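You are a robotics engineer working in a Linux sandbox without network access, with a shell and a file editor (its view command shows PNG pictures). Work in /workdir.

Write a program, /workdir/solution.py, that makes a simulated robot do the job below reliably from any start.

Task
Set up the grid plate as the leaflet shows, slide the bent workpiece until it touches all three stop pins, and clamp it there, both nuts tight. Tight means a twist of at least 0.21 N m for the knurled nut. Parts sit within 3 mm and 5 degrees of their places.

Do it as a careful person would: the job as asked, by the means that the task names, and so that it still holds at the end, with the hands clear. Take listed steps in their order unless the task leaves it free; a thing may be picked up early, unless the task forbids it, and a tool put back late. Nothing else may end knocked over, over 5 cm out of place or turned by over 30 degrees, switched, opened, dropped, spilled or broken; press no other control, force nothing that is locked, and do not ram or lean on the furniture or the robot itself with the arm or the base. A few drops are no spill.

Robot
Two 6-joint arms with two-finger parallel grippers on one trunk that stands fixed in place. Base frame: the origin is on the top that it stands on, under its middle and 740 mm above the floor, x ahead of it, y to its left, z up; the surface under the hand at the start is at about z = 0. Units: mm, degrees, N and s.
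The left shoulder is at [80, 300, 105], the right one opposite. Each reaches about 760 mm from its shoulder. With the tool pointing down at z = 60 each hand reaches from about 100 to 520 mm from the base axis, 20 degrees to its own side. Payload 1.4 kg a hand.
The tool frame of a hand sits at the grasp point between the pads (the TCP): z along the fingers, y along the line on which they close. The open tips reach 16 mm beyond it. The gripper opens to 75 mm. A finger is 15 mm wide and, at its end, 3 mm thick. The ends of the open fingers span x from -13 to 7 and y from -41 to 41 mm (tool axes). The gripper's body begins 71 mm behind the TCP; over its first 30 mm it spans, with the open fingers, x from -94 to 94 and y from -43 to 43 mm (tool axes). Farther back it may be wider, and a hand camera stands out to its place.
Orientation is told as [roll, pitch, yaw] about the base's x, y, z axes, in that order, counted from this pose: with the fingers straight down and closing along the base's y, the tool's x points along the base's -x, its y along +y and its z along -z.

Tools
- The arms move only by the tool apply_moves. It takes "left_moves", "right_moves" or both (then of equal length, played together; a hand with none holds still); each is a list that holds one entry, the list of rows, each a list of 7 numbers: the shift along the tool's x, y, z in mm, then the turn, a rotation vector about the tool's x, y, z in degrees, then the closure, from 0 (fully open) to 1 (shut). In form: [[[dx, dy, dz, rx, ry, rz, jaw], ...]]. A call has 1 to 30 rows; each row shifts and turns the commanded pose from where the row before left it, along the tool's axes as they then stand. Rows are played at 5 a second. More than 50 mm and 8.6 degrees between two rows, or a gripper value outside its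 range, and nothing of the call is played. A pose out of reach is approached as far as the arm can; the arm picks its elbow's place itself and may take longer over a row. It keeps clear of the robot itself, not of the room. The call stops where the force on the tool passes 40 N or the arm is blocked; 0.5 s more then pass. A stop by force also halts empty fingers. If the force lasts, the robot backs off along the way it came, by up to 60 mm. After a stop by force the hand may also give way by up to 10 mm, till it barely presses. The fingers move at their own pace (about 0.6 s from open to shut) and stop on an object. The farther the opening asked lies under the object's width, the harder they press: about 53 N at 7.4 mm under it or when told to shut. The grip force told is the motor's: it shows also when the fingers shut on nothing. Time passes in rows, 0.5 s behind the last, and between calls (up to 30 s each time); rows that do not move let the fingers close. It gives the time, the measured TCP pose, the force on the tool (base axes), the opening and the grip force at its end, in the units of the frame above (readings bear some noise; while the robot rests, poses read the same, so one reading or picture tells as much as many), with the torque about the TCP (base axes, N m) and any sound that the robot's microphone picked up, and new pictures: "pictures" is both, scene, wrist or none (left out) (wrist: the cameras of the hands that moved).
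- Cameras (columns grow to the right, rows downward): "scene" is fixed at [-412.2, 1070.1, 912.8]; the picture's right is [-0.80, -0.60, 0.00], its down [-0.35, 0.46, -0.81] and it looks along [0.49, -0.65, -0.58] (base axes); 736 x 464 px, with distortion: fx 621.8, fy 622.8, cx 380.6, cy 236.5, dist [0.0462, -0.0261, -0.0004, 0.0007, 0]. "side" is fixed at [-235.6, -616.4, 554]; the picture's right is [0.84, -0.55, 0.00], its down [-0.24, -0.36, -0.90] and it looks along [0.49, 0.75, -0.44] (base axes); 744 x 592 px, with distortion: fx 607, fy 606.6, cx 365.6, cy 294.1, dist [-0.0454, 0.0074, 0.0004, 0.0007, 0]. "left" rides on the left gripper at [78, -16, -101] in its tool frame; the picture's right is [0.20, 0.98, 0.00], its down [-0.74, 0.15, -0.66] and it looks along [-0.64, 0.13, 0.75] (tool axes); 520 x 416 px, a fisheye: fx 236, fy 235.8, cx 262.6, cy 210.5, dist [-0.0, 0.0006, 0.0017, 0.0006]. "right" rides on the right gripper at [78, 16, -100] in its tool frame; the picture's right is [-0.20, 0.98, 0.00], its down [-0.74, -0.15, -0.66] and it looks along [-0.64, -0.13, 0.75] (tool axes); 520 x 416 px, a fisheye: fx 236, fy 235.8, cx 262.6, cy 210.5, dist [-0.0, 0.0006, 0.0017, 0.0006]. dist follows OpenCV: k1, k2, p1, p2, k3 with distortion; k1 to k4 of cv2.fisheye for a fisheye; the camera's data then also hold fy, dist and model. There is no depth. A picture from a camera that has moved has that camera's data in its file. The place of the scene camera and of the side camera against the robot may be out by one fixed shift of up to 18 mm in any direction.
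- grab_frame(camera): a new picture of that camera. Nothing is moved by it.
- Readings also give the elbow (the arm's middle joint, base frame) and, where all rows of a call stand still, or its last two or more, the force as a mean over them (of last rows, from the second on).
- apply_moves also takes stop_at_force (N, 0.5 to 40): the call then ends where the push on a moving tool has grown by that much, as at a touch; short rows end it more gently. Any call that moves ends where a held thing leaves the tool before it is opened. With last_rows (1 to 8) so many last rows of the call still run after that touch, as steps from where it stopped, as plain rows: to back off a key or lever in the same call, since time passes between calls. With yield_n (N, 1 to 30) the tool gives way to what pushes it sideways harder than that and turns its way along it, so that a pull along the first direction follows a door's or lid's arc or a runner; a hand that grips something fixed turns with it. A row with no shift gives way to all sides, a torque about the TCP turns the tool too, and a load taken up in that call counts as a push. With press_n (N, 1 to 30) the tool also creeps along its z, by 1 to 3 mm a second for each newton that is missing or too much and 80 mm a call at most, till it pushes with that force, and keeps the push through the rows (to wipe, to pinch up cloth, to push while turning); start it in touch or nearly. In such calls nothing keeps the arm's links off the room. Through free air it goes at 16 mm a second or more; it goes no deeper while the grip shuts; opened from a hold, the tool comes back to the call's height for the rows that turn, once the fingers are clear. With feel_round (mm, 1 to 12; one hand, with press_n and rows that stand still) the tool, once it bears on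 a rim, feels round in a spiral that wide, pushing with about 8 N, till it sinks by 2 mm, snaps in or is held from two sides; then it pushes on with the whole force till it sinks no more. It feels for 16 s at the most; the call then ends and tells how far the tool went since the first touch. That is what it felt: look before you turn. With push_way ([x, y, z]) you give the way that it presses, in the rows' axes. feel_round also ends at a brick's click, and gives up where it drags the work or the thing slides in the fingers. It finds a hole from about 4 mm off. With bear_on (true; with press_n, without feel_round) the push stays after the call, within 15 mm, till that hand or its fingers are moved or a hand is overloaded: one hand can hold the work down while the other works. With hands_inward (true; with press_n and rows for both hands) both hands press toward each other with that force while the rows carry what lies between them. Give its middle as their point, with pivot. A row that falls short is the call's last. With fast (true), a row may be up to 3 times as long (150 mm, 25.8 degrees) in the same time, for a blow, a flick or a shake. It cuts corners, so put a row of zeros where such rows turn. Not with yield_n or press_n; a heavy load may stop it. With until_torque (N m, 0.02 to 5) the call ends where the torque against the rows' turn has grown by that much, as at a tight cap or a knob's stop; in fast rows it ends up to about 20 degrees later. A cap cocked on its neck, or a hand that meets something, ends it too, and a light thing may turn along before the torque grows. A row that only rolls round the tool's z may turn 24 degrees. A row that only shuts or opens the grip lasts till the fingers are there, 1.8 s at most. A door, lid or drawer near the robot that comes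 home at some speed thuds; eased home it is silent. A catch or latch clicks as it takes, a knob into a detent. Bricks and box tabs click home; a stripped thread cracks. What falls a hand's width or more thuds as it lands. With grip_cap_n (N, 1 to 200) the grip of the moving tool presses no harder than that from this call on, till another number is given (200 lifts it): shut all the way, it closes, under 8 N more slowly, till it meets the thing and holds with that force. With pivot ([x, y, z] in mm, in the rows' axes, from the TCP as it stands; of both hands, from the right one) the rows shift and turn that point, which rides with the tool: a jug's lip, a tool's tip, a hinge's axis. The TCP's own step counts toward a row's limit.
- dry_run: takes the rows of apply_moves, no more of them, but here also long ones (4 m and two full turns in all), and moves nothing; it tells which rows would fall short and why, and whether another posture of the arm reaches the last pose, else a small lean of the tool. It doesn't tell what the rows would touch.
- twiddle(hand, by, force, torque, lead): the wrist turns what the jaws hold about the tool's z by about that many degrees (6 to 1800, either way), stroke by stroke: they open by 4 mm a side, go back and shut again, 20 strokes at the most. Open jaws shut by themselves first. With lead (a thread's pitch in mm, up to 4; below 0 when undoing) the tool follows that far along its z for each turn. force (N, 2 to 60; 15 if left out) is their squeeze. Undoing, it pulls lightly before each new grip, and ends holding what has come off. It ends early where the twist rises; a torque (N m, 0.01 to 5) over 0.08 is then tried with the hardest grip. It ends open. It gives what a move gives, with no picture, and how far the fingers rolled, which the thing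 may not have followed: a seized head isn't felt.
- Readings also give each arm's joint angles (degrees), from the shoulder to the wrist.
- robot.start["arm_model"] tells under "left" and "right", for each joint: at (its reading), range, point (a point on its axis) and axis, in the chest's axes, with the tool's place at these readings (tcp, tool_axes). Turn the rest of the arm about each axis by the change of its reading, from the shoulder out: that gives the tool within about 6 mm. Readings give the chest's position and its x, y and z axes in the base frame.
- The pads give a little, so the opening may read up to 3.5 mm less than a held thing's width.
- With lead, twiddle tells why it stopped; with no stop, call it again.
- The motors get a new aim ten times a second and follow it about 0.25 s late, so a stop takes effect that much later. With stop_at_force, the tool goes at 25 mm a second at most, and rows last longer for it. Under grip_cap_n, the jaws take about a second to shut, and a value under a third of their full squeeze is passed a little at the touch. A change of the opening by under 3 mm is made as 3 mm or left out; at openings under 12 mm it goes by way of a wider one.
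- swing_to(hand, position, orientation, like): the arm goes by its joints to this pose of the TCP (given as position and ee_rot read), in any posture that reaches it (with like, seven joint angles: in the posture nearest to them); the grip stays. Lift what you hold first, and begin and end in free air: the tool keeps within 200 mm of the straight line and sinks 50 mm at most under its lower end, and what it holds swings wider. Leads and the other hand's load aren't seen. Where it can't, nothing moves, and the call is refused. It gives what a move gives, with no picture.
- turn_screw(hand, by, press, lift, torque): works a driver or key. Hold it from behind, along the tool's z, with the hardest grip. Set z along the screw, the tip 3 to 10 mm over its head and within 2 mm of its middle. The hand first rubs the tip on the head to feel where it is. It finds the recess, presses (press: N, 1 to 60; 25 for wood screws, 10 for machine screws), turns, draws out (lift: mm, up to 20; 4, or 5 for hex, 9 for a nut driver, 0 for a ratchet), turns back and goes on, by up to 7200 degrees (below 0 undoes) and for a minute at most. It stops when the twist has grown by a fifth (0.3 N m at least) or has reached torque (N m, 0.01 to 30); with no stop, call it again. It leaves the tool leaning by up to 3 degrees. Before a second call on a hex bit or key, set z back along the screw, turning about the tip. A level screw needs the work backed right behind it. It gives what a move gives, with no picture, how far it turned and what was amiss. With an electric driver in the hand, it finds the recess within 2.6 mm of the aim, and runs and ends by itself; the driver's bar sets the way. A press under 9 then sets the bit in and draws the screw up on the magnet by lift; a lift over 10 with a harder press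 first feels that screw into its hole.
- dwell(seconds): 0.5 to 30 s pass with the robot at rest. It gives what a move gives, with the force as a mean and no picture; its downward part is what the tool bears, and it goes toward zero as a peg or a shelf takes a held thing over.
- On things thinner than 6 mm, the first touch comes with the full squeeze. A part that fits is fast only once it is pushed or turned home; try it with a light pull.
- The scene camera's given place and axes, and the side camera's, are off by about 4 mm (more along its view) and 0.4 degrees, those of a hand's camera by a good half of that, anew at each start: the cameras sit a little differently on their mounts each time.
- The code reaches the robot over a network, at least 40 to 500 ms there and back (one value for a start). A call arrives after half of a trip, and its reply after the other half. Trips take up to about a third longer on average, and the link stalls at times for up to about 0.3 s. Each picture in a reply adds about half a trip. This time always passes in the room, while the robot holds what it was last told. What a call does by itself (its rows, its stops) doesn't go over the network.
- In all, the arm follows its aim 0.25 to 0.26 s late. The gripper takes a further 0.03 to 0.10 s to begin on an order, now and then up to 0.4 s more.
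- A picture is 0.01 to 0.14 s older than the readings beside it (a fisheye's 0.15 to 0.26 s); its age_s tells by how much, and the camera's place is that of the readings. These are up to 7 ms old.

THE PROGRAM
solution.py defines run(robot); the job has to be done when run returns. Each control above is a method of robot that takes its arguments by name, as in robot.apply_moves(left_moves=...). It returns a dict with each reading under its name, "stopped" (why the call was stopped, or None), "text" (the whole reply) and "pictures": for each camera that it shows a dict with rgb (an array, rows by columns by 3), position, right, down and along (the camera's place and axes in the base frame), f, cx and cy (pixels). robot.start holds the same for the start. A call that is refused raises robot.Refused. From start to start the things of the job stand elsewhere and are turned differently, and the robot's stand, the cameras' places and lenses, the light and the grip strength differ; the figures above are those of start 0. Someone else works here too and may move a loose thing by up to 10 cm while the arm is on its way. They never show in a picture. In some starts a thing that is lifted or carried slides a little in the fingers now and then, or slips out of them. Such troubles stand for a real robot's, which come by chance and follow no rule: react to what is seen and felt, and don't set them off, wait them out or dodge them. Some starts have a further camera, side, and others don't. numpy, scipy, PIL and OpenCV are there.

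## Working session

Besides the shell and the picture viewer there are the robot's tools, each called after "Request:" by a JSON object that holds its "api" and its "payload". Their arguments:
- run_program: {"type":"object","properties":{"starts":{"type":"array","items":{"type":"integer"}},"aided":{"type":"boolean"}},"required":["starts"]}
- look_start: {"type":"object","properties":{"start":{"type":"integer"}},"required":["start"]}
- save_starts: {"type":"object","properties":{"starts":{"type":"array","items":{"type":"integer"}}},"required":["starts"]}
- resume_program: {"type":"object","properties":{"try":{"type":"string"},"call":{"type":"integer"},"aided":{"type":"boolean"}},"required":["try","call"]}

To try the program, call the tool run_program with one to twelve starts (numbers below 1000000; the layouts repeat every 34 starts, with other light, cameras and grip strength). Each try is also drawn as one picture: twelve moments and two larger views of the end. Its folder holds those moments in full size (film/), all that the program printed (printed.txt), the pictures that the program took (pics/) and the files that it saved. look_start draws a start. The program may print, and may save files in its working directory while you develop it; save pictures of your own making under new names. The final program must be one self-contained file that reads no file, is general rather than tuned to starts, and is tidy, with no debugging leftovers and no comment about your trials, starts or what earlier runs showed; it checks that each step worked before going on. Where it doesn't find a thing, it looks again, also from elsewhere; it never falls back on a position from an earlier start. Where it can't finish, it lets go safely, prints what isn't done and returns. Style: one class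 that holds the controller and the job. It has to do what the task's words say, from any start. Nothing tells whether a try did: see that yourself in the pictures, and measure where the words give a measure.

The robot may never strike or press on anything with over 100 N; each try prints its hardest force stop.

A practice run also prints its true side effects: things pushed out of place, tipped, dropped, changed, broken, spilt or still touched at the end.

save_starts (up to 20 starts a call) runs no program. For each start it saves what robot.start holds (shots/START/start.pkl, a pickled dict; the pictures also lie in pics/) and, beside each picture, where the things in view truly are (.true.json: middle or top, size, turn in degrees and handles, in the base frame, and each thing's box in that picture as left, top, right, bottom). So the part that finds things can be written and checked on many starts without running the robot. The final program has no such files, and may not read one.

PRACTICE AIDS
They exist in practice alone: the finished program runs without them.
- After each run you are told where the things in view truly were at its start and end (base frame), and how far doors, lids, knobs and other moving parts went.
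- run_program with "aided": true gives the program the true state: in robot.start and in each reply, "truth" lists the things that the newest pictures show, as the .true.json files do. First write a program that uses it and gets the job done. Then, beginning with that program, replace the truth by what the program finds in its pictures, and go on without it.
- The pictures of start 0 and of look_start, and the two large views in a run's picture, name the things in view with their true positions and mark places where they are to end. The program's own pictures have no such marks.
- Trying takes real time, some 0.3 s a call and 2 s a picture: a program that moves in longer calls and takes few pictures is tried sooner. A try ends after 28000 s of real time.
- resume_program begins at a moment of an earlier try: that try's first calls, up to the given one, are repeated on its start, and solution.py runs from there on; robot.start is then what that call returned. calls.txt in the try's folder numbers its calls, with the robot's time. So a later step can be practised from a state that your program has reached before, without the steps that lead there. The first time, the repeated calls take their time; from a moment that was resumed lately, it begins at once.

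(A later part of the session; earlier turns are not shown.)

Request:
{"api": "run_program", "payload": {"starts": [358,360,344,350,341,372]}}

```text
start 358: the program ran to its end; ended at 1241 s after 580 calls; force stops 0; side effects: none; picture: runs/046_start358/film.png
truly, at the start (base frame, mm): rest pad middle [369.0, 305.0, 15.0], turned -43.0 degrees; rest pad middle [404.0, 110.0, 15.0], turned -135.0 degrees; rest pad middle [202.0, 234.0, 15.0], turned 123.0 degrees; stop pin middle [146.0, 178.0, 28.0], turned 156.0 degrees; stop pin middle [112.0, 23.0, 28.0], turned -93.0 degrees; stop pin middle [458.0, -50.0, 28.0], turned 67.0 degrees; bent steel workpiece middle [441.0, -477.0, 17.0], turned 99.0 degrees; spacer sleeve middle [217.0, -517.0, 9.0], turned -104.0 degrees; clamp strap middle [263.0, -454.0, 5.0], turned -134.0 degrees; spacer sleeve middle [286.0, -566.0, 9.0], turned 51.0 degrees; clamp strap middle [373.0, -318.0, 5.0], turned 100.0 degrees; knurled nut middle [153.0, -111.0, 9.0], turned -112.0 degrees; knurled nut middle [179.0, -206.0, 9.0], turned -105.0 degrees; leaflet middle [594.0, -79.0, 133.0], turned -88.0 degrees; rubber mallet middle [680.0, 320.0, 29.0], turned -82.0 degrees; parts bin middle [640.0, -620.0, 63.0], turned -87.0 degrees
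truly, at the end (base frame, mm): rest pad middle [310.0, -80.0, 23.0], turned -103.0 degrees; rest pad middle [270.0, -120.0, 23.0], turned 14.0 degrees; rest pad middle [310.0, -160.0, 23.0], turned 78.0 degrees; stop pin middle [351.0, -160.0, 36.0], turned 124.0 degrees; stop pin middle [310.0, -40.0, 36.0], turned -108.0 degrees; stop pin middle [351.0, -80.0, 36.0], turned 64.0 degrees; bent steel workpiece middle [298.0, -118.0, 54.0], turned -90.0 degrees; spacer sleeve middle [230.0, -79.0, 31.0], turned -42.0 degrees; clamp strap middle [247.0, -79.0, 44.0], turned -90.0 degrees; spacer sleeve middle [230.0, -160.0, 31.0], turned 97.0 degrees; clamp strap middle [247.0, -161.0, 44.0], turned -90.0 degrees; knurled nut middle [230.0, -80.0, 58.0], turned 162.0 degrees; knurled nut middle [230.0, -160.0, 58.0], turned 67.0 degrees
The workpiece is clamped against its three pins and both nuts are tight.

start 360: the program ran to its end; ended at 1335 s after 614 calls; force stops 0; side effects: none; picture: runs/046_start360/film.png
truly, at the start (base frame, mm): rest pad middle [140.0, 253.0, 15.0], turned -98.0 degrees; rest pad middle [401.0, 533.0, 15.0], turned 76.0 degrees; rest pad middle [135.0, 334.0, 15.0], turned 82.0 degrees; stop pin middle [293.0, 300.0, 8.0], turned -131.0 degrees; stop pin middle [427.0, 183.0, 28.0], turned -161.0 degrees; stop pin middle [217.0, 373.0, 28.0], turned 97.0 degrees; bent steel workpiece middle [400.0, -125.0, 17.0], turned -87.0 degrees; spacer sleeve middle [110.0, 207.0, 9.0], turned -175.0 degrees; clamp strap middle [254.0, -98.0, 5.0], turned 26.0 degrees; spacer sleeve middle [239.0, -254.0, 9.0], turned -53.0 degrees; clamp strap middle [350.0, -242.0, 5.0], turned -137.0 degrees; knurled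 nut middle [142.0, 57.0, 9.0], turned 53.0 degrees; knurled nut middle [131.0, -231.0, 9.0], turned -51.0 degrees; leaflet middle [605.0, 134.0, 133.0], turned -87.0 degrees; parts bin middle [640.0, -370.0, 63.0], turned -87.0 degrees; rubber mallet middle [680.0, 570.0, 29.0], turned -82.0 degrees
truly, at the end (base frame, mm): rest pad middle [310.0, 170.0, 23.0], turned -55.0 degrees; rest pad middle [310.0, 90.0, 23.0], turned 1.0 degrees; rest pad middle [270.0, 130.0, 23.0], turned 52.0 degrees; stop pin middle [351.0, 170.0, 36.0], turned 49.0 degrees; stop pin middle [350.0, 90.0, 36.0], turned -175.0 degrees; stop pin middle [310.0, 211.0, 36.0], turned -11.0 degrees; bent steel workpiece middle [298.0, 133.0, 54.0], turned -90.0 degrees; spacer sleeve middle [230.0, 90.0, 31.0], turned -160.0 degrees; clamp strap middle [246.0, 90.0, 44.0], turned -90.0 degrees; spacer sleeve middle [230.0, 171.0, 31.0], turned -77.0 degrees; clamp strap middle [247.0, 170.0, 44.0], turned -90.0 degrees; knurled nut middle [230.0, 170.0, 58.0], turned 97.0 degrees; knurled nut middle [230.0, 90.0, 58.0], turned -76.0 degrees
The workpiece is clamped against its three pins and both nuts are tight.

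start 344: the program ran to its end; ended at 1429 s after 876 calls; force stops 0; side effects: none; picture: runs/046_start344/film.png
truly, at the start (base frame, mm): rest pad middle [480.0, -14.0, 15.0], turned -120.0 degrees; rest pad middle [118.0, 116.0, 15.0], turned -119.0 degrees; rest pad middle [154.0, 375.0, 15.0], turned -110.0 degrees; stop pin middle [210.0, 193.0, 28.0], turned -63.0 degrees; stop pin middle [135.0, 318.0, 28.0], turned 20.0 degrees; stop pin middle [448.0, 183.0, 28.0], turned 179.0 degrees; bent steel workpiece middle [419.0, -359.0, 17.0], turned -111.0 degrees; spacer sleeve middle [131.0, -127.0, 9.0], turned 155.0 degrees; clamp strap middle [93.0, -33.0, 5.0], turned -99.0 degrees; spacer sleeve middle [399.0, -206.0, 9.0], turned -66.0 degrees; clamp strap middle [311.0, -238.0, 5.0], turned -97.0 degrees; knurled nut middle [446.0, -76.0, 9.0], turned 53.0 degrees; knurled nut middle [272.0, -383.0, 9.0], turned -138.0 degrees; leaflet middle [614.0, -127.0, 133.0], turned -90.0 degrees; rubber mallet middle [680.0, 420.0, 29.0], turned -82.0 degrees; parts bin middle [640.0, -520.0, 63.0], turned -87.0 degrees
truly, at the end (base frame, mm): rest pad middle [310.0, 20.0, 23.0], turned -164.0 degrees; rest pad middle [270.0, -20.0, 23.0], turned -103.0 degrees; rest pad middle [310.0, -60.0, 23.0], turned -20.0 degrees; stop pin middle [351.0, 20.0, 36.0], turned -109.0 degrees; stop pin middle [350.0, -60.0, 36.0], turned 84.0 degrees; stop pin middle [310.0, 60.0, 36.0], turned 134.0 degrees; bent steel workpiece middle [298.0, -18.0, 54.0], turned -90.0 degrees; spacer sleeve middle [229.0, 20.0, 31.0], turned 79.0 degrees; clamp strap middle [246.0, -60.0, 44.0], turned -90.0 degrees; spacer sleeve middle [230.0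, -60.0, 31.0], turned -69.0 degrees; clamp strap middle [247.0, 19.0, 44.0], turned -90.0 degrees; knurled nut middle [230.0, -60.0, 58.0], turned 57.0 degrees; knurled nut middle [230.0, 20.0, 58.0], turned -169.0 degrees
The workpiece is clamped against its three pins and both nuts are tight.

start 350: the program ran to its end; ended at 1551 s after 843 calls; force stops 0; side effects: none; picture: runs/046_start350/film.png
truly, at the start (base frame, mm): rest pad middle [436.0, 401.0, 15.0], turned -125.0 degrees; rest pad middle [142.0, 181.0, 15.0], turned 132.0 degrees; rest pad middle [136.0, 387.0, 15.0], turned -66.0 degrees; stop pin middle [404.0, 305.0, 28.0], turned 6.0 degrees; stop pin middle [201.0, 308.0, 8.0], turned -171.0 degrees; stop pin middle [132.0, 257.0, 28.0], turned -2.0 degrees; bent steel workpiece middle [418.0, -220.0, 17.0], turned -117.0 degrees; spacer sleeve middle [197.0, -311.0, 9.0], turned 125.0 degrees; clamp strap middle [276.0, -95.0, 5.0], turned 32.0 degrees; spacer sleeve middle [457.0, 11.0, 9.0], turned -102.0 degrees; clamp strap middle [201.0, -185.0, 5.0], turned -140.0 degrees; knurled nut middle [156.0, 96.0, 9.0], turned -94.0 degrees; knurled nut middle [137.0, -110.0, 9.0], turned 82.0 degrees; parts bin middle [640.0, -370.0, 63.0], turned -87.0 degrees; leaflet middle [641.0, 137.0, 133.0], turned -83.0 degrees; rubber mallet middle [680.0, 570.0, 29.0], turned -82.0 degrees
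truly, at the end (base frame, mm): rest pad middle [310.0, 90.0, 23.0], turned 174.0 degrees; rest pad middle [310.0, 170.0, 23.0], turned 102.0 degrees; rest pad middle [270.0, 130.0, 23.0], turned -97.0 degrees; stop pin middle [310.0, 211.0, 36.0], turned -34.0 degrees; stop pin middle [351.0, 169.0, 37.0], turned 123.0 degrees; stop pin middle [351.0, 90.0, 36.0], turned -95.0 degrees; bent steel workpiece middle [298.0, 133.0, 54.0], turned -90.0 degrees; spacer sleeve middle [231.0, 170.0, 31.0], turned 20.0 degrees; clamp strap middle [246.0, 171.0, 44.0], turned -90.0 degrees; spacer sleeve middle [229.0, 90.0, 31.0], turned -101.0 degrees; clamp strap middle [247.0, 91.0, 44.0], turned -90.0 degrees; knurled nut middle [230.0, 170.0, 58.0], turned -65.0 degrees; knurled nut middle [230.0, 90.0, 58.0], turned 118.0 degrees
The workpiece is clamped against its three pins and both nuts are tight.

start 341: the program ran to its end; ended at 1721 s after 836 calls; force stops 0; side effects: none; picture: runs/046_start341/film.png
truly, at the start (base frame, mm): rest pad middle [343.0, 701.0, 15.0], turned -95.0 degrees; rest pad middle [333.0, 452.0, 15.0], turned -34.0 degrees; rest pad middle [123.0, 479.0, 15.0], turned 110.0 degrees; stop pin middle [183.0, 704.0, 28.0], turned -130.0 degrees; stop pin middle [438.0, 615.0, 28.0], turned -137.0 degrees; stop pin middle [152.0, 315.0, 28.0], turned -48.0 degrees; bent steel workpiece middle [487.0, 9.0, 17.0], turned 8.0 degrees; spacer sleeve middle [462.0, 317.0, 9.0], turned -136.0 degrees; clamp strap middle [284.0, -36.0, 5.0], turned -7.0 degrees; spacer sleeve middle [63.0, -78.0, 9.0], turned -88.0 degrees; clamp strap middle [320.0, -200.0, 5.0], turned -161.0 degrees; knurled nut middle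 [36.0, 102.0, 9.0], turned -74.0 degrees; knurled nut middle [141.0, 236.0, 9.0], turned 104.0 degrees; leaflet middle [605.0, 321.0, 133.0], turned -93.0 degrees; parts bin middle [640.0, -220.0, 63.0], turned -87.0 degrees
truly, at the end (base frame, mm): rest pad middle [270.0, 280.0, 23.0], turned -34.0 degrees; rest pad middle [310.0, 240.0, 23.0], turned 116.0 degrees; rest pad middle [310.0, 320.0, 23.0], turned 35.0 degrees; stop pin middle [351.0, 240.0, 36.0], turned 140.0 degrees; stop pin middle [351.0, 320.0, 36.0], turned 178.0 degrees; stop pin middle [310.0, 361.0, 36.0], turned -61.0 degrees; bent steel workpiece middle [298.0, 283.0, 54.0], turned -90.0 degrees; spacer sleeve middle [230.0, 241.0, 31.0], turned 119.0 degrees; clamp strap middle [246.0, 241.0, 44.0], turned -91.0 degrees; spacer sleeve middle [230.0, 320.0, 31.0], turned 17.0 degrees; clamp strap middle [247.0, 320.0, 44.0], turned -90.0 degrees; knurled nut middle [230.0, 240.0, 58.0], turned -115.0 degrees; knurled nut middle [230.0, 320.0, 58.0], turned 62.0 degrees
The workpiece is clamped against its three pins and both nuts are tight.

start 372: the program ran to its end; ended at 1122 s after 538 calls; force stops 0; side effects: none; picture: runs/046_start372/film.png
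truly, at the start (base frame, mm): rest pad middle [382.0, 713.0, 15.0], turned -146.0 degrees; rest pad middle [194.0, 631.0, 15.0], turned 177.0 degrees; rest pad middle [234.0, 525.0, 15.0], turned 68.0 degrees; stop pin middle [476.0, 490.0, 28.0], turned -124.0 degrees; stop pin middle [123.0, 463.0, 28.0], turned 4.0 degrees; stop pin middle [125.0, 368.0, 28.0], turned -31.0 degrees; bent steel workpiece middle [404.0, -96.0, 17.0], turned 94.0 degrees; spacer sleeve middle [271.0, -161.0, 9.0], turned -60.0 degrees; clamp strap middle [226.0, -6.0, 5.0], turned 26.0 degrees; spacer sleeve middle [83.0, 33.0, 9.0], turned 142.0 degrees; clamp strap middle [100.0, 143.0, 5.0], turned 74.0 degrees; knurled nut middle [165.0, 264.0, 9.0], turned -151.0 degrees; knurled nut middle [103.0, -132.0, 9.0], turned -79.0 degrees; leaflet middle [619.0, 272.0, 133.0], turned -85.0 degrees; parts bin middle [640.0, -220.0, 63.0], turned -87.0 degrees
truly, at the end (base frame, mm): rest pad middle [270.0, 280.0, 23.0], turned 124.0 degrees; rest pad middle [310.0, 240.0, 23.0], turned 87.0 degrees; rest pad middle [310.0, 320.0, 23.0], turned 68.0 degrees; stop pin middle [310.0, 361.0, 36.0], turned -79.0 degrees; stop pin middle [351.0, 320.0, 36.0], turned -72.0 degrees; stop pin middle [351.0, 240.0, 36.0], turned -150.0 degrees; bent steel workpiece middle [298.0, 283.0, 54.0], turned -90.0 degrees; spacer sleeve middle [230.0, 240.0, 31.0], turned -111.0 degrees; clamp strap middle [246.0, 239.0, 44.0], turned -90.0 degrees; spacer sleeve middle [230.0, 321.0, 31.0], turned 172.0 degrees; clamp strap middle [246.0, 320.0, 44.0], turned -90.0 degrees; knurled nut middle [230.0, 320.0, 58.0], turned 153.0 degrees; knurled nut middle [230.0, 240.0, 58.0], turned -121.0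 degrees
The workpiece is clamped against its three pins and both nuts are tight.
```

```bash
cd /workdir && cat src/a_geo.py src/b_see.py
```

```text
"""Sets up fixture W-22 on the grid plate and clamps the bent workpiece in it.

Units are mm and degrees. Poses are 4x4 matrices. The world frame is the base frame as the
hand cameras see it once they are calibrated on the plate's holes; the bench top is z = 0.
"""
import re

import cv2
import numpy as np
from scipy.ndimage import map_coordinates, maximum_filter
from scipy.optimize import least_squares
from scipy.spatial.transform import Rotation

X, Y, Z = np.eye(3)
DOWN = np.diag([-1.0, 1.0, -1.0])

# The arms. Joint angles are counted alike on both sides, from the pose with the tool down.
SIDE = {"left": 1, "right": -1}
UPPER_ARM, FOREARM, WRIST_DROP = 264.0, np.array([245.0, 0, 60]), 74.0
WRIST_TO_TCP = np.array([44.0, 0, 166.3])
JOINT_LOW = np.array([-148.0, -88, -88, -178, -88, -118])
JOINT_HIGH = np.array([148.0, 118, 85, -2, 88, 118])
FRICTION = np.array([0.27, 0.43, 0.6, 0.45, 0.45, 0.48])
JOINT_SCATTER = 0.13
JOINT_PLAY = 0.2
# An arm's unknowns: joint offsets (0:6), the tool's shift at the work pose (6:9), the turn of its camera (9:12),
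# the hand's length (12), the lean of its base (13:15), its joints' sag per N m (15:19), its first joint's play (19).
ERROR_MEAN = np.array([0.0] * 12 + [0, 0, -0.6, 0.03, 0.15, 0.45, 1.0, JOINT_PLAY])
ERROR_SPREAD = np.array([1, 1, 1.2, 3, 2, 2.5] + [6.0] * 3 + [0.3] * 3 + [2, 0.4, 0.6, 0.03, 0.08, 0.2, 0.3, 0.06])
WORK_POSE = np.array([0, 15, 8, -23, 0, 0.0])
SURVEY = np.array([[5, -10, 20, -25, -35, 105], [-12, -25, 32, -8, -35, 80], [42, -10, 20, -25, -35, 100],
                   [85, -25, 30, -10, -35, 100], [50, 5, 0, -5, 25, -95], [-22, -8, 10, -12, 30, -100]], float)
PARK = np.array([60.0, 0, 10, -18, 0, 0])
TRAVEL_GAP, HOVER, LIFT, JAW_ROOM, EMPTY = 18.0, 45.0, 16.0, 16.0, 0.6
# The robot guards its own body, which is modelled only roughly here: between these gaps the robot is asked.
BODY_CLEAR, BODY_HIT, GUARD_MARGIN = 40.0, -22.0, 2.5

# The grid plate. Its frame lies on its top face at hole D3, x from column A to G, y from row 1 to 5.
PITCH, PLATE_HALF, PLATE_TOP = 40.0, np.array([148.0, 108]), 22.0
GRID = {column + str(row): np.array([PITCH * (i - 3), PITCH * (row - 3), 0])
        for i, column in enumerate("ABCDEFG") for row in range(1, 6)}
STUDS, STUD_HEIGHT, PEG_LENGTH = ("C1", "E1"), 40.5, 14.0
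HOLES = np.array([at for name, at in GRID.items() if name not in STUDS])
HOLE_DEPTH_SEEN = 0.8
CORNER_MARK = np.array([[-133.5, y, 0] for y in (68, 78, 88, 94)] + [[x, 94, 0] for x in (-124, -114, -104)])

# Colours as log(red / green) and log(blue / green), with the gripper's grey at zero.
MAT_HUE = np.array([-0.33, -0.17])


class Record:
    """Named values. Two records are equal only if they are the same one."""

    def __init__(self, **values):
        vars(self).update(values)


class Unfinished(Exception):
    """A step of the job cannot be done."""


def turn(axis, angle):
    """Rotation matrices about one axis, one for each angle."""
    a = np.radians(np.asarray(angle, float))[..., None, None]
    k = np.cross(np.eye(3), axis)
    return np.eye(3) + np.sin(a) * k + (1 - np.cos(a)) * (k @ k)


def pose(rotation=np.eye(3), position=(0, 0, 0)):
    rotation, position = np.asarray(rotation), np.asarray(position, float)
    out = np.zeros(np.broadcast_shapes(rotation.shape[:-2], position.shape[:-1]) + (4, 4))
    out[..., :3, :3], out[..., :3, 3], out[..., 3, 3] = rotation, position, 1
    return out


def nudge(change):
    """The pose of a shift and a rotation vector."""
    return pose(Rotation.from_rotvec(change[3:6], degrees=True).as_matrix(), change[:3])


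def as_change(t):
    return np.concatenate([t[..., :3, 3], Rotation.from_matrix(t[..., :3, :3]).as_rotvec(degrees=True)], -1)


def steps_between(poses):
    return as_change(np.linalg.inv(poses[:-1]) @ poses[1:])


def row_lengths(steps, shift, angle):
    return np.maximum(np.linalg.norm(steps[:, :3], axis=1) / shift, np.linalg.norm(steps[:, 3:], axis=1) / angle)


def resample(rows, clock, times):
    return np.array([np.interp(times, clock, column) for column in rows.T]).T


def shifted(t, shift):
    return pose(t[..., :3, :3], t[..., :3, 3] + shift)


def place(t, points):
    """Points given in a pose's own axes, told in the outer frame."""
    return points @ np.swapaxes(t[..., :3, :3], -1, -2) + (t[..., None, :3, 3] if t.ndim > 2 else t[:3, 3])


def unit(v):
    return v / (np.linalg.norm(v, axis=-1, keepdims=True) + 1e-12)


def chain(side, q):
    """The tool's pose, and each joint's place and axis, for joint angles q."""
    q = np.asarray(q, float)
    swing = turn(Z, q[..., 0])
    upper, fore, hand = (swing @ turn(Y, q[..., 1:n].sum(-1)) for n in (2, 3, 4))
    tool = hand @ turn(X, q[..., 4]) @ turn(Z, q[..., 5]) @ DOWN
    base = np.array([60.0, 300 * side, 105]) + 0 * q[..., :3]
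    shoulder = base + 20 * swing[..., 0]
    elbow = shoulder + UPPER_ARM * upper[..., 2]
    knuckle = elbow + fore @ FOREARM
    wrist = knuckle - WRIST_DROP * hand[..., 2]
    joints = np.stack([base, shoulder, elbow, knuckle, wrist, wrist], -2)
    axes = np.stack([swing[..., 2], swing[..., 1], swing[..., 1], swing[..., 1], hand[..., 0], -tool[..., 2]], -2)
    return pose(tool, wrist + tool @ WRIST_TO_TCP), joints, axes


def joints_for(side, t):
    """Joint angles, elbow up, for tool poses; NaN where the arm is too short."""
    wrist = t[..., :3, 3] - t[..., :3, :3] @ WRIST_TO_TCP - [60, 300 * side, 105]
    swing = np.degrees(np.arctan2(wrist[..., 1], wrist[..., 0]))
    m = turn(Z, -swing) @ t[..., :3, :3] @ DOWN
    pitch = np.arctan2(m[..., 0, 2], m[..., 2, 2])
    out = np.hypot(wrist[..., 0], wrist[..., 1]) - 20 + WRIST_DROP * np.sin(pitch)
    up = wrist[..., 2] + WRIST_DROP * np.cos(pitch)
    span, fore = np.hypot(out, up), np.linalg.norm(FOREARM)
    with np.errstate(invalid="ignore"):
        bend = np.arccos((span ** 2 - UPPER_ARM ** 2 - fore ** 2) / (2 * UPPER_ARM * fore))
    lean = np.arctan2(out, up) - np.arctan2(fore * np.sin(bend), UPPER_ARM + fore * np.cos(bend))
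    elbow = bend - np.arctan2(FOREARM[0], FOREARM[2])
    rest = [lean, elbow, pitch - lean - elbow, -np.arcsin(np.clip(m[..., 1, 2], -1, 1)),
            np.arctan2(m[..., 1, 0], m[..., 1, 1])]
    return np.stack([swing, *np.degrees(rest)], -1)


def read_pose(reply, name):
    angles = Rotation.from_euler("xyz", reply[name + "_ee_rot"], degrees=True)
    return pose(angles.as_matrix() @ DOWN, reply[name + "_position"])


def camera_pose(picture):
    axes = np.array([picture["right"], picture["down"], picture["along"]]).T
    return pose(Rotation.from_matrix(axes).as_matrix(), picture["position"])


def joint_errors(errors, q, slack):
    """How far the links truly stand from the motors' readings."""
    tool, joints, axes = chain(1, q)
    masses = [(1.4, joints[..., 1:3, :].mean(-2)), (1.0, joints[..., 2:4, :].mean(-2)), (0.5, joints[..., 4, :]),
              (0.9, tool[..., :3, 3] + tool[..., :3, :3] @ [-35, 0, -90])]
    out = errors[:6] - errors[19] * np.multiply.outer(slack, np.eye(6)[0])
    for joint in range(1, 5):
        moment = sum(9.81e-3 * mass * (at - joints[..., joint, :]) for mass, at in masses[joint - 1:])
        out = out + np.multiply.outer(errors[14 + joint] * (np.cross(Z, moment) * axes[..., joint, :]).sum(-1), np.eye(6)[joint])
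    return out


def base_error(side, errors):
    """The move of a whole arm that goes with its joint offsets."""
    work = chain(side, np.array([WORK_POSE, WORK_POSE + errors[:6]]))[0][:, :3, 3]
    return pose(position=work[0]) @ nudge([*errors[6:9], *errors[13:15], 0]) @ pose(position=-work[1])


def heading(v):
    return np.degrees(np.arctan2(v[..., 1], v[..., 0]))


def longest_run(marks):
    """The indices of the longest stretch of true values in a ring."""
    runs = [np.cumprod(np.roll(marks, -first)).sum() for first in range(len(marks))]
    return (np.argmax(runs) + np.arange(max(runs))) % len(marks)


def mirrored(side, q):
    return q * [side, 1, 1, 1, side, side]


def effort(change):
    """About how many seconds a change of joint angles takes."""
    return np.abs(change * [1.3, 1.3, 1.3, 1, 1, 1]).max(-1) / 30


def rows_along(arm, aims):
    """The robot's argument for a move of an arm along joint angles."""
    return {arm.name + "_moves": [[[*step, arm.jaw] for step in steps_between(chain(arm.side, aims)[0]).tolist()]]}


def raised_over(q):
    """Joint angles with the hand drawn in and high, in the direction of others."""
    return np.array([q[0], -28, 16, -8, q[4] / 2, q[5]])


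def project(view, points, camera=None):
    """Pixels of points in a fisheye picture."""
    fx, fy, cx, cy, *k = view.lens
    camera = view.camera if camera is None else camera
    local = (points - camera[:3, 3]) @ camera[:3, :3]
    radius = np.hypot(local[..., 0], local[..., 1]) + 1e-9
    angle = np.arctan2(radius, local[..., 2])
    scale = angle * np.polyval([*k[::-1], 1], np.minimum(angle, 1.3) ** 2) / radius
    return local[..., :2] * scale[..., None] * [fx, fy] + [cx, cy]


def rays(view, pixels):
    fx, fy, cx, cy, *k = view.lens
    flat = (np.asarray(pixels, float) - [cx, cy]) / [fx, fy]
    angle = seen = np.linalg.norm(flat, axis=-1, keepdims=True)
    for _ in range(3):
        angle = seen / np.polyval([*k[::-1], 1], angle ** 2)
    return np.concatenate([unit(flat) * np.sin(angle), np.cos(angle)], -1) @ view.camera[:3, :3].T


def cast(view, ways, height):
    """Where lines of sight meet a level plane."""
    return view.camera[:3, 3] + ways * (height - view.camera[2, 3]) / np.minimum(ways[..., 2:], -0.02 * np.abs(ways).max())


def sample(image, pixels):
    pixels = np.asarray(pixels, np.float32)
    grid = pixels.reshape(-1, pixels.shape[-2], 2)
    values = cv2.remap(image, grid, None, cv2.INTER_LINEAR)
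    return values.reshape(pixels.shape[:-1] + image.shape[2:])


def box(low, high):
    return np.array([[x, y, z] for x in (low[0], high[0]) for y in (low[1], high[1]) for z in (low[2], high[2])], float)


def finger_slice(depth):
    """A finger's front, back and thickness at a distance from its tip."""
    return 6.15, -3.5 - 0.85 * depth + 0.002 * depth ** 2, 3.05 + 0.11 * depth + 0.0035 * depth ** 2


def hand_pieces(width):
    """Convex pieces, by their corners in the tool's frame, that cover what the camera sees of its hand."""
    finger = np.array([[x, width / 2 + y, 16 - depth] for depth in (0, 20, 45, 69)
                       for front, back, thick in [finger_slice(depth)]
                       for x, y in ((front, 0), (front, thick), (back, 0), (back, 3))])
    half = max(50, width / 2 + 38)
    return [finger, finger * [1, -1, 1], box((-60, -half, -95), (5, half, -66)), box((-73, -30, -170), (-15, 30, -90))]


def cover(view, pieces, grow=0):
    """The mask of the pixels that convex pieces cover."""
    mask = np.zeros(view.rgb.shape[:2], np.uint8)
    for corners in pieces:
        ring = corners[cv2.convexHull(project(view, corners).astype(np.float32), returnPoints=False)[:, 0]]
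        edge = np.linspace(ring, np.roll(ring, -1, 0), 6, endpoint=False, axis=1).reshape(-1, 3)
        cv2.fillPoly(mask, [np.round(project(view, edge)).astype(np.int32)], 1)
    return cv2.dilate(mask, np.ones((2 * grow + 1,) * 2, np.uint8)) > 0


def masked(view, hidden):
    return Record(**{**vars(view), "free": view.free & ~hidden})


def peak_offset(before, peak, after):
    return np.clip(0.5 * (before - after) / np.minimum(before - 2 * peak + after, -1e-9), -1, 1)


def hole_map(view, camera, half, step=1.0):
    """How much each spot of the plane z = 0 looks like a hole, and whether it is in sight."""
    xs, ys = (np.arange(-h, h + step / 2, step) for h in half)
    pixels = project(view, np.stack(np.broadcast_arrays(xs, ys[:, None], 0.0), -1), camera)
    span = np.arange(-int(10 / step), int(10 / step) + 1) * step
    radius = np.hypot(span, span[:, None])
    face, bore = (radius > 6.8) & (radius < 9.5), (radius > 2.5) & (radius < 5.6)
    score = cv2.filter2D(sample(view.light, pixels), -1, (face / face.sum() - bore / bore.sum()).astype(np.float32))
    bare = sample((view.free & view.grey).astype(np.float32), pixels)
    return score * (cv2.filter2D(bare, -1, (face / face.sum()).astype(np.float32)) > 0.9)


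def resect(view, camera, points, pixels, trust):
    """The camera pose that puts points on their pixels, and each point's miss. With trust it keeps its heading."""
    pivot = pose(position=points.mean(0))

    def moved(x):
        return pivot @ nudge(x) @ np.linalg.inv(pivot) @ camera

    def misses(x):
        return np.concatenate([(project(view, points, moved(x)) - pixels).ravel(), x * np.repeat([0.004, trust], 3)])

    fit = least_squares(misses, np.zeros(6), loss="soft_l1", f_scale=0.4)
    return moved(fit.x), np.linalg.norm(fit.fun[:-6].reshape(-1, 2), axis=1), fit.jac, pivot


def track_holes(view, camera, holes, reaches, trust=0.004):
    """Refines a camera pose in the plate's frame on the holes that are found within each reach in turn."""
    half = np.abs(holes[:, :2]).max(0) + 30
    for reach in reaches:
        score, points, found = hole_map(view, camera, half), [], []
        for hole in holes:
            x, y = (hole[:2] + half).astype(int)
            patch = score[y - reach:y + reach + 1, x - reach:x + reach + 1]
            j, i = np.unravel_index(patch.argmax(), patch.shape)
            if patch[j, i] > 0.16 and 0 < min(i, j) and max(i, j) < 2 * reach and patch[j - 1:j + 2, i - 1:i + 2].min() > 0:
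                points.append(hole)
                found.append(hole + [i - reach + peak_offset(*patch[j, i - 1:i + 2]),
                                     j - reach + peak_offset(*patch[j - 1:j + 2, i]), 0])
        if len(points) < 5:
            return None
        points, pixels = np.array(points), project(view, np.array(found), camera)
        camera, miss, _, _ = resect(view, camera, points, pixels, trust)
        good = miss < max(0.8, 2.5 * np.median(miss))
        camera, miss, jacobian, pivot = resect(view, camera, points[good], pixels[good], trust)
    return Record(camera=camera, holes=points[good], pixels=pixels[good], miss=np.sqrt(np.mean(miss ** 2)),
                  jacobian=jacobian, pivot=pivot)


def find_holes(view, camera, trust):
    """The fit of the plate's holes from a camera pose that is near to the truth, or a little farther off. Or None."""
    fixes = [track_holes(view, camera, HOLES, reaches, trust) for reaches in ((6, 3), (14, 5, 3))]
    return max((fix for fix in fixes if fix and fix.miss < 0.65), key=lambda fix: len(fix.holes), default=None)


def lock_lattice(view):
    """The camera's pose against some hole of the plate, from a picture and a rough pose alone."""
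    middle = cast(view, view.camera[:3, 2], PLATE_TOP)
    half, step = (390, 390), 1.5
    camera = shifted(view.camera, -middle)
    score = hole_map(view, camera, half, step)
    spots = np.argwhere((score > 0.2) & (score == cv2.dilate(score, np.ones((15, 15)))))[:, ::-1] * step - half
    gaps = spots[:, None] - spots
    next_to = np.abs(np.linalg.norm(gaps, axis=-1) - PITCH) < 5.5
    ways = (np.exp(4j * np.arctan2(gaps[..., 1], gaps[..., 0])) * next_to).sum(1)
    merit = np.abs(ways) + 0.2 * next_to @ np.abs(ways)
    lattice = PITCH * np.array([[x, y, 0] for x in range(-6, 7) for y in range(-6, 7)])
    for seed in np.argsort(-merit)[:2]:
        if np.abs(ways[seed]) < 2.5:
            break
        frame = pose(turn(Z, np.degrees(np.angle(ways[seed] + next_to[seed] @ ways)) / 4), [*spots[seed], 0])
        fix = Record(camera=np.linalg.inv(frame) @ camera)
        for radius, reaches in ((60, (10,)), (100, (8,)), (170, (7,)), (280, (6, 3))):
            fix = fix and track_holes(view, fix.camera, lattice[np.linalg.norm(lattice, axis=1) < radius], reaches)
        if fix and len(fix.holes) >= 9 and fix.miss < 0.6:
            return fix
    return None


def name_holes(view, fix):
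    """Scores for each way in which the plate could lie on a lattice, with the camera's pose in its frame."""
    rim = np.array([[x, y, 0] for x in np.linspace(-1, 1, 13) for y in np.linspace(-1, 1, 9) if max(abs(x), abs(y)) == 1])
    green = np.where(view.free, view.mat * 2.0 - 1, 0).astype(np.float32)
    mark = np.where(view.free, (view.hue[..., 0] > 0.3) * 2.0 - 1, 0).astype(np.float32)
    out = []
    for quarter in range(4):
        for at in GRID.values():
            frame = pose(turn(Z, 90 * quarter), fix.holes[len(fix.holes) // 2]) @ pose(position=-at)
            camera = np.linalg.inv(frame) @ fix.camera
            strays = (np.abs(place(np.linalg.inv(frame), fix.holes)[:, :2]) > PLATE_HALF).any(1).sum()
            outside = sample(green, project(view, rim * [*PLATE_HALF + 14, 0], camera))
            inside = sample(green, project(view, rim * [*PLATE_HALF - 12, 0], camera))
            marked = sample(mark, project(view, CORNER_MARK, camera)).sum()
            score = np.maximum(outside, 0).sum() - 2 * np.maximum(inside, 0).sum() - 4 * strays + 2 * marked
            out.append((score, camera))
    return out


def solid(at, half, radius=0.0):
    """An upright prism in its own frame: a box, with its upright edges grown by a radius, so also a cylinder."""
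    return Record(at=at, half=np.asarray(half, float), radius=radius)


def gap(shape, points):
    """The signed distance of points from a solid, or from a patch of the bench map with its height."""
    if hasattr(shape, "distances"):
        flat, z = on_map(shape.distances, points), points[..., 2] - shape.height
        return np.hypot(np.maximum(flat, 0), np.maximum(z, 0)) + np.minimum(np.maximum(flat, z), 0)
    local = np.abs((points - shape.at[..., None, :3, 3]) @ shape.at[..., :3, :3]) - shape.half
    x, y, z = np.moveaxis(local, -1, 0)
    flat = np.hypot(np.maximum(x, 0), np.maximum(y, 0)) + np.minimum(np.maximum(x, y), 0) - shape.radius
    return np.hypot(np.maximum(flat, 0), np.maximum(z, 0)) + np.minimum(np.maximum(flat, z), 0)


def shade_of(view, shapes, within=np.inf):
    """The mask of the pixels that look at solids within a distance."""
    height, width = view.rgb.shape[:2]
    ways = rays(view, np.stack(np.meshgrid(np.arange(2, width, 4), np.arange(2, height, 4)), -1))
    hit = np.zeros(ways.shape[:2], bool)
    for shape in shapes:
        eye, half = (view.camera[:3, 3] - shape.at[:3, 3]) @ shape.at[:3, :3], shape.half + shape.radius * (X + Y)
        ends = np.array([-half - eye, half - eye])[:, None, None] / (ways @ shape.at[:3, :3] + 1e-9)
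        enter, leave = ends.min(0).max(-1), ends.max(0).min(-1)
        hit |= (enter > 0) & (enter < np.minimum(leave, within))
    return cv2.resize(hit.view(np.uint8), (width, height), interpolation=cv2.INTER_NEAREST) > 0


def hand_balls(width, narrowest):
    """Balls (x, y, z, radius) in the tool's frame that stand for the hand in collision checks, between two openings."""
    balls, half = [], max(50, width / 2 + 38)
    for depth in (0, 7, 14, 22, 31, 42, 55, 68):
        front, back, thick = finger_slice(depth)
        count = int((front - back) / 11) + 2
        for x, out in zip(np.linspace(front, back, count), np.linspace(thick, max(3, thick / 2), count)):
            across = [*np.arange(narrowest, width - 3, 22) / 2, width / 2, width / 2 + out]
            balls += [(x, sign * y, 16 - depth, 0.05 * depth) for sign in (1, -1) for y in across]
    balls += [(x, y, -62 - (x + 85) / 7, 9) for x in np.linspace(-85, -4, 6) for y in np.linspace(-41, 41, 6)]
    balls += [(x, y, -78, 15) for x in (-66, -44, -22) for y in (15 - half, half - 15)]
    balls += [(x, y, -104, 13) for x in (30, 56, 81) for y in (-24, 0, 24)]
    balls += [(-44, 0, z, 36) for z in (-110, -140, -170)]
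    return np.array(balls)


def link_balls(side, q):
    """The middles and radii of balls that stand for the upper arm, the forearm, the wrist and the wrist's motor."""
    _, joints, axes = chain(side, q)
    _, shoulder, elbow, knuckle, wrist, _ = np.moveaxis(joints, -2, 0)
    middles = [shoulder + (elbow - shoulder) * share for share in (0.5, 0.75)]
    middles += [elbow + (knuckle - elbow) * share for share in (0, 0.25, 0.5, 0.75, 1)]
    middles += [wrist + (knuckle - wrist) * 0.1 + axes[..., 4, :] * out for out in (0, 48, 72)]
    return np.stack(middles, -2), np.array([48, 48, 55, 55, 52, 48, 44, 45, 42, 42])


def arm_solids(side, q):
    """An arm's foot, shoulder, upper arm, forearm, wrist and hand."""
    tool, joints, _ = chain(side, q)
    swing = turn(Z, q[..., 0])
    upper, fore, wrist = (swing @ turn(Y, q[..., 1:n].sum(-1)) for n in (2, 3, 4))
    return [solid(at, half, radius) for at, half, radius in (
        (pose(position=joints[..., 0, :] * [1, 1, 0]), (0, 0, 70), 37),
        (pose(swing, joints[..., 1, :]) @ pose(position=(-10, 0, 0)), (30, 26, 42), 16),
        (pose(upper, joints[..., 1:3, :].mean(-2)), (32, 42, 160), 0),
        (pose(fore, joints[..., 2, :]) @ pose(position=(125, 0, 50)), (155, 48, 45), 0),
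        (pose(wrist, joints[..., 4, :]) @ pose(position=(26, 0, 0)), (76, 36, 60), 0),
        (tool @ pose(position=(0, 0, -95)), (95, 70, 42), 0),
        (tool @ pose(position=(-20, 0, -20)), (30, 55, 38), 0))]


MAST = [solid(pose(), 58 * Z, 52), solid(pose(), 110 * Z, 37), solid(pose(turn(Y, -22), (-90, 0, 320)), 260 * Z, 32)]
BODY = {side: MAST + arm_solids(-side, mirrored(-side, PARK)) for side in (1, -1)}
FEET = [solid(pose(position=(60, 300 * side, 0)), (38, 102, 3)) for side in (1, -1)]
# The guard also keeps a hand out of the slope from the rim of a foot up to its column.
SKIRTS = {side: [solid(pose(position=(60, 300 * side, 0)), half, radius)
                 for half, radius in (((38, 102, 28), 12), ((25, 68, 49), 24), ((13, 34, 69), 37))] for side in (1, -1)}
STAND_OFFS = np.array([70 * way + up * Z for way in turn(Z, np.arange(0, 360, 30))[:, :, 0] for up in (15, 50)])
HAND_EXTREMES = np.array([(x, 0, z, 1) for x, z in ((6.15, 16), (-3.5, 16), (-91, -55), (94, -98), (81, -117))]).T
```

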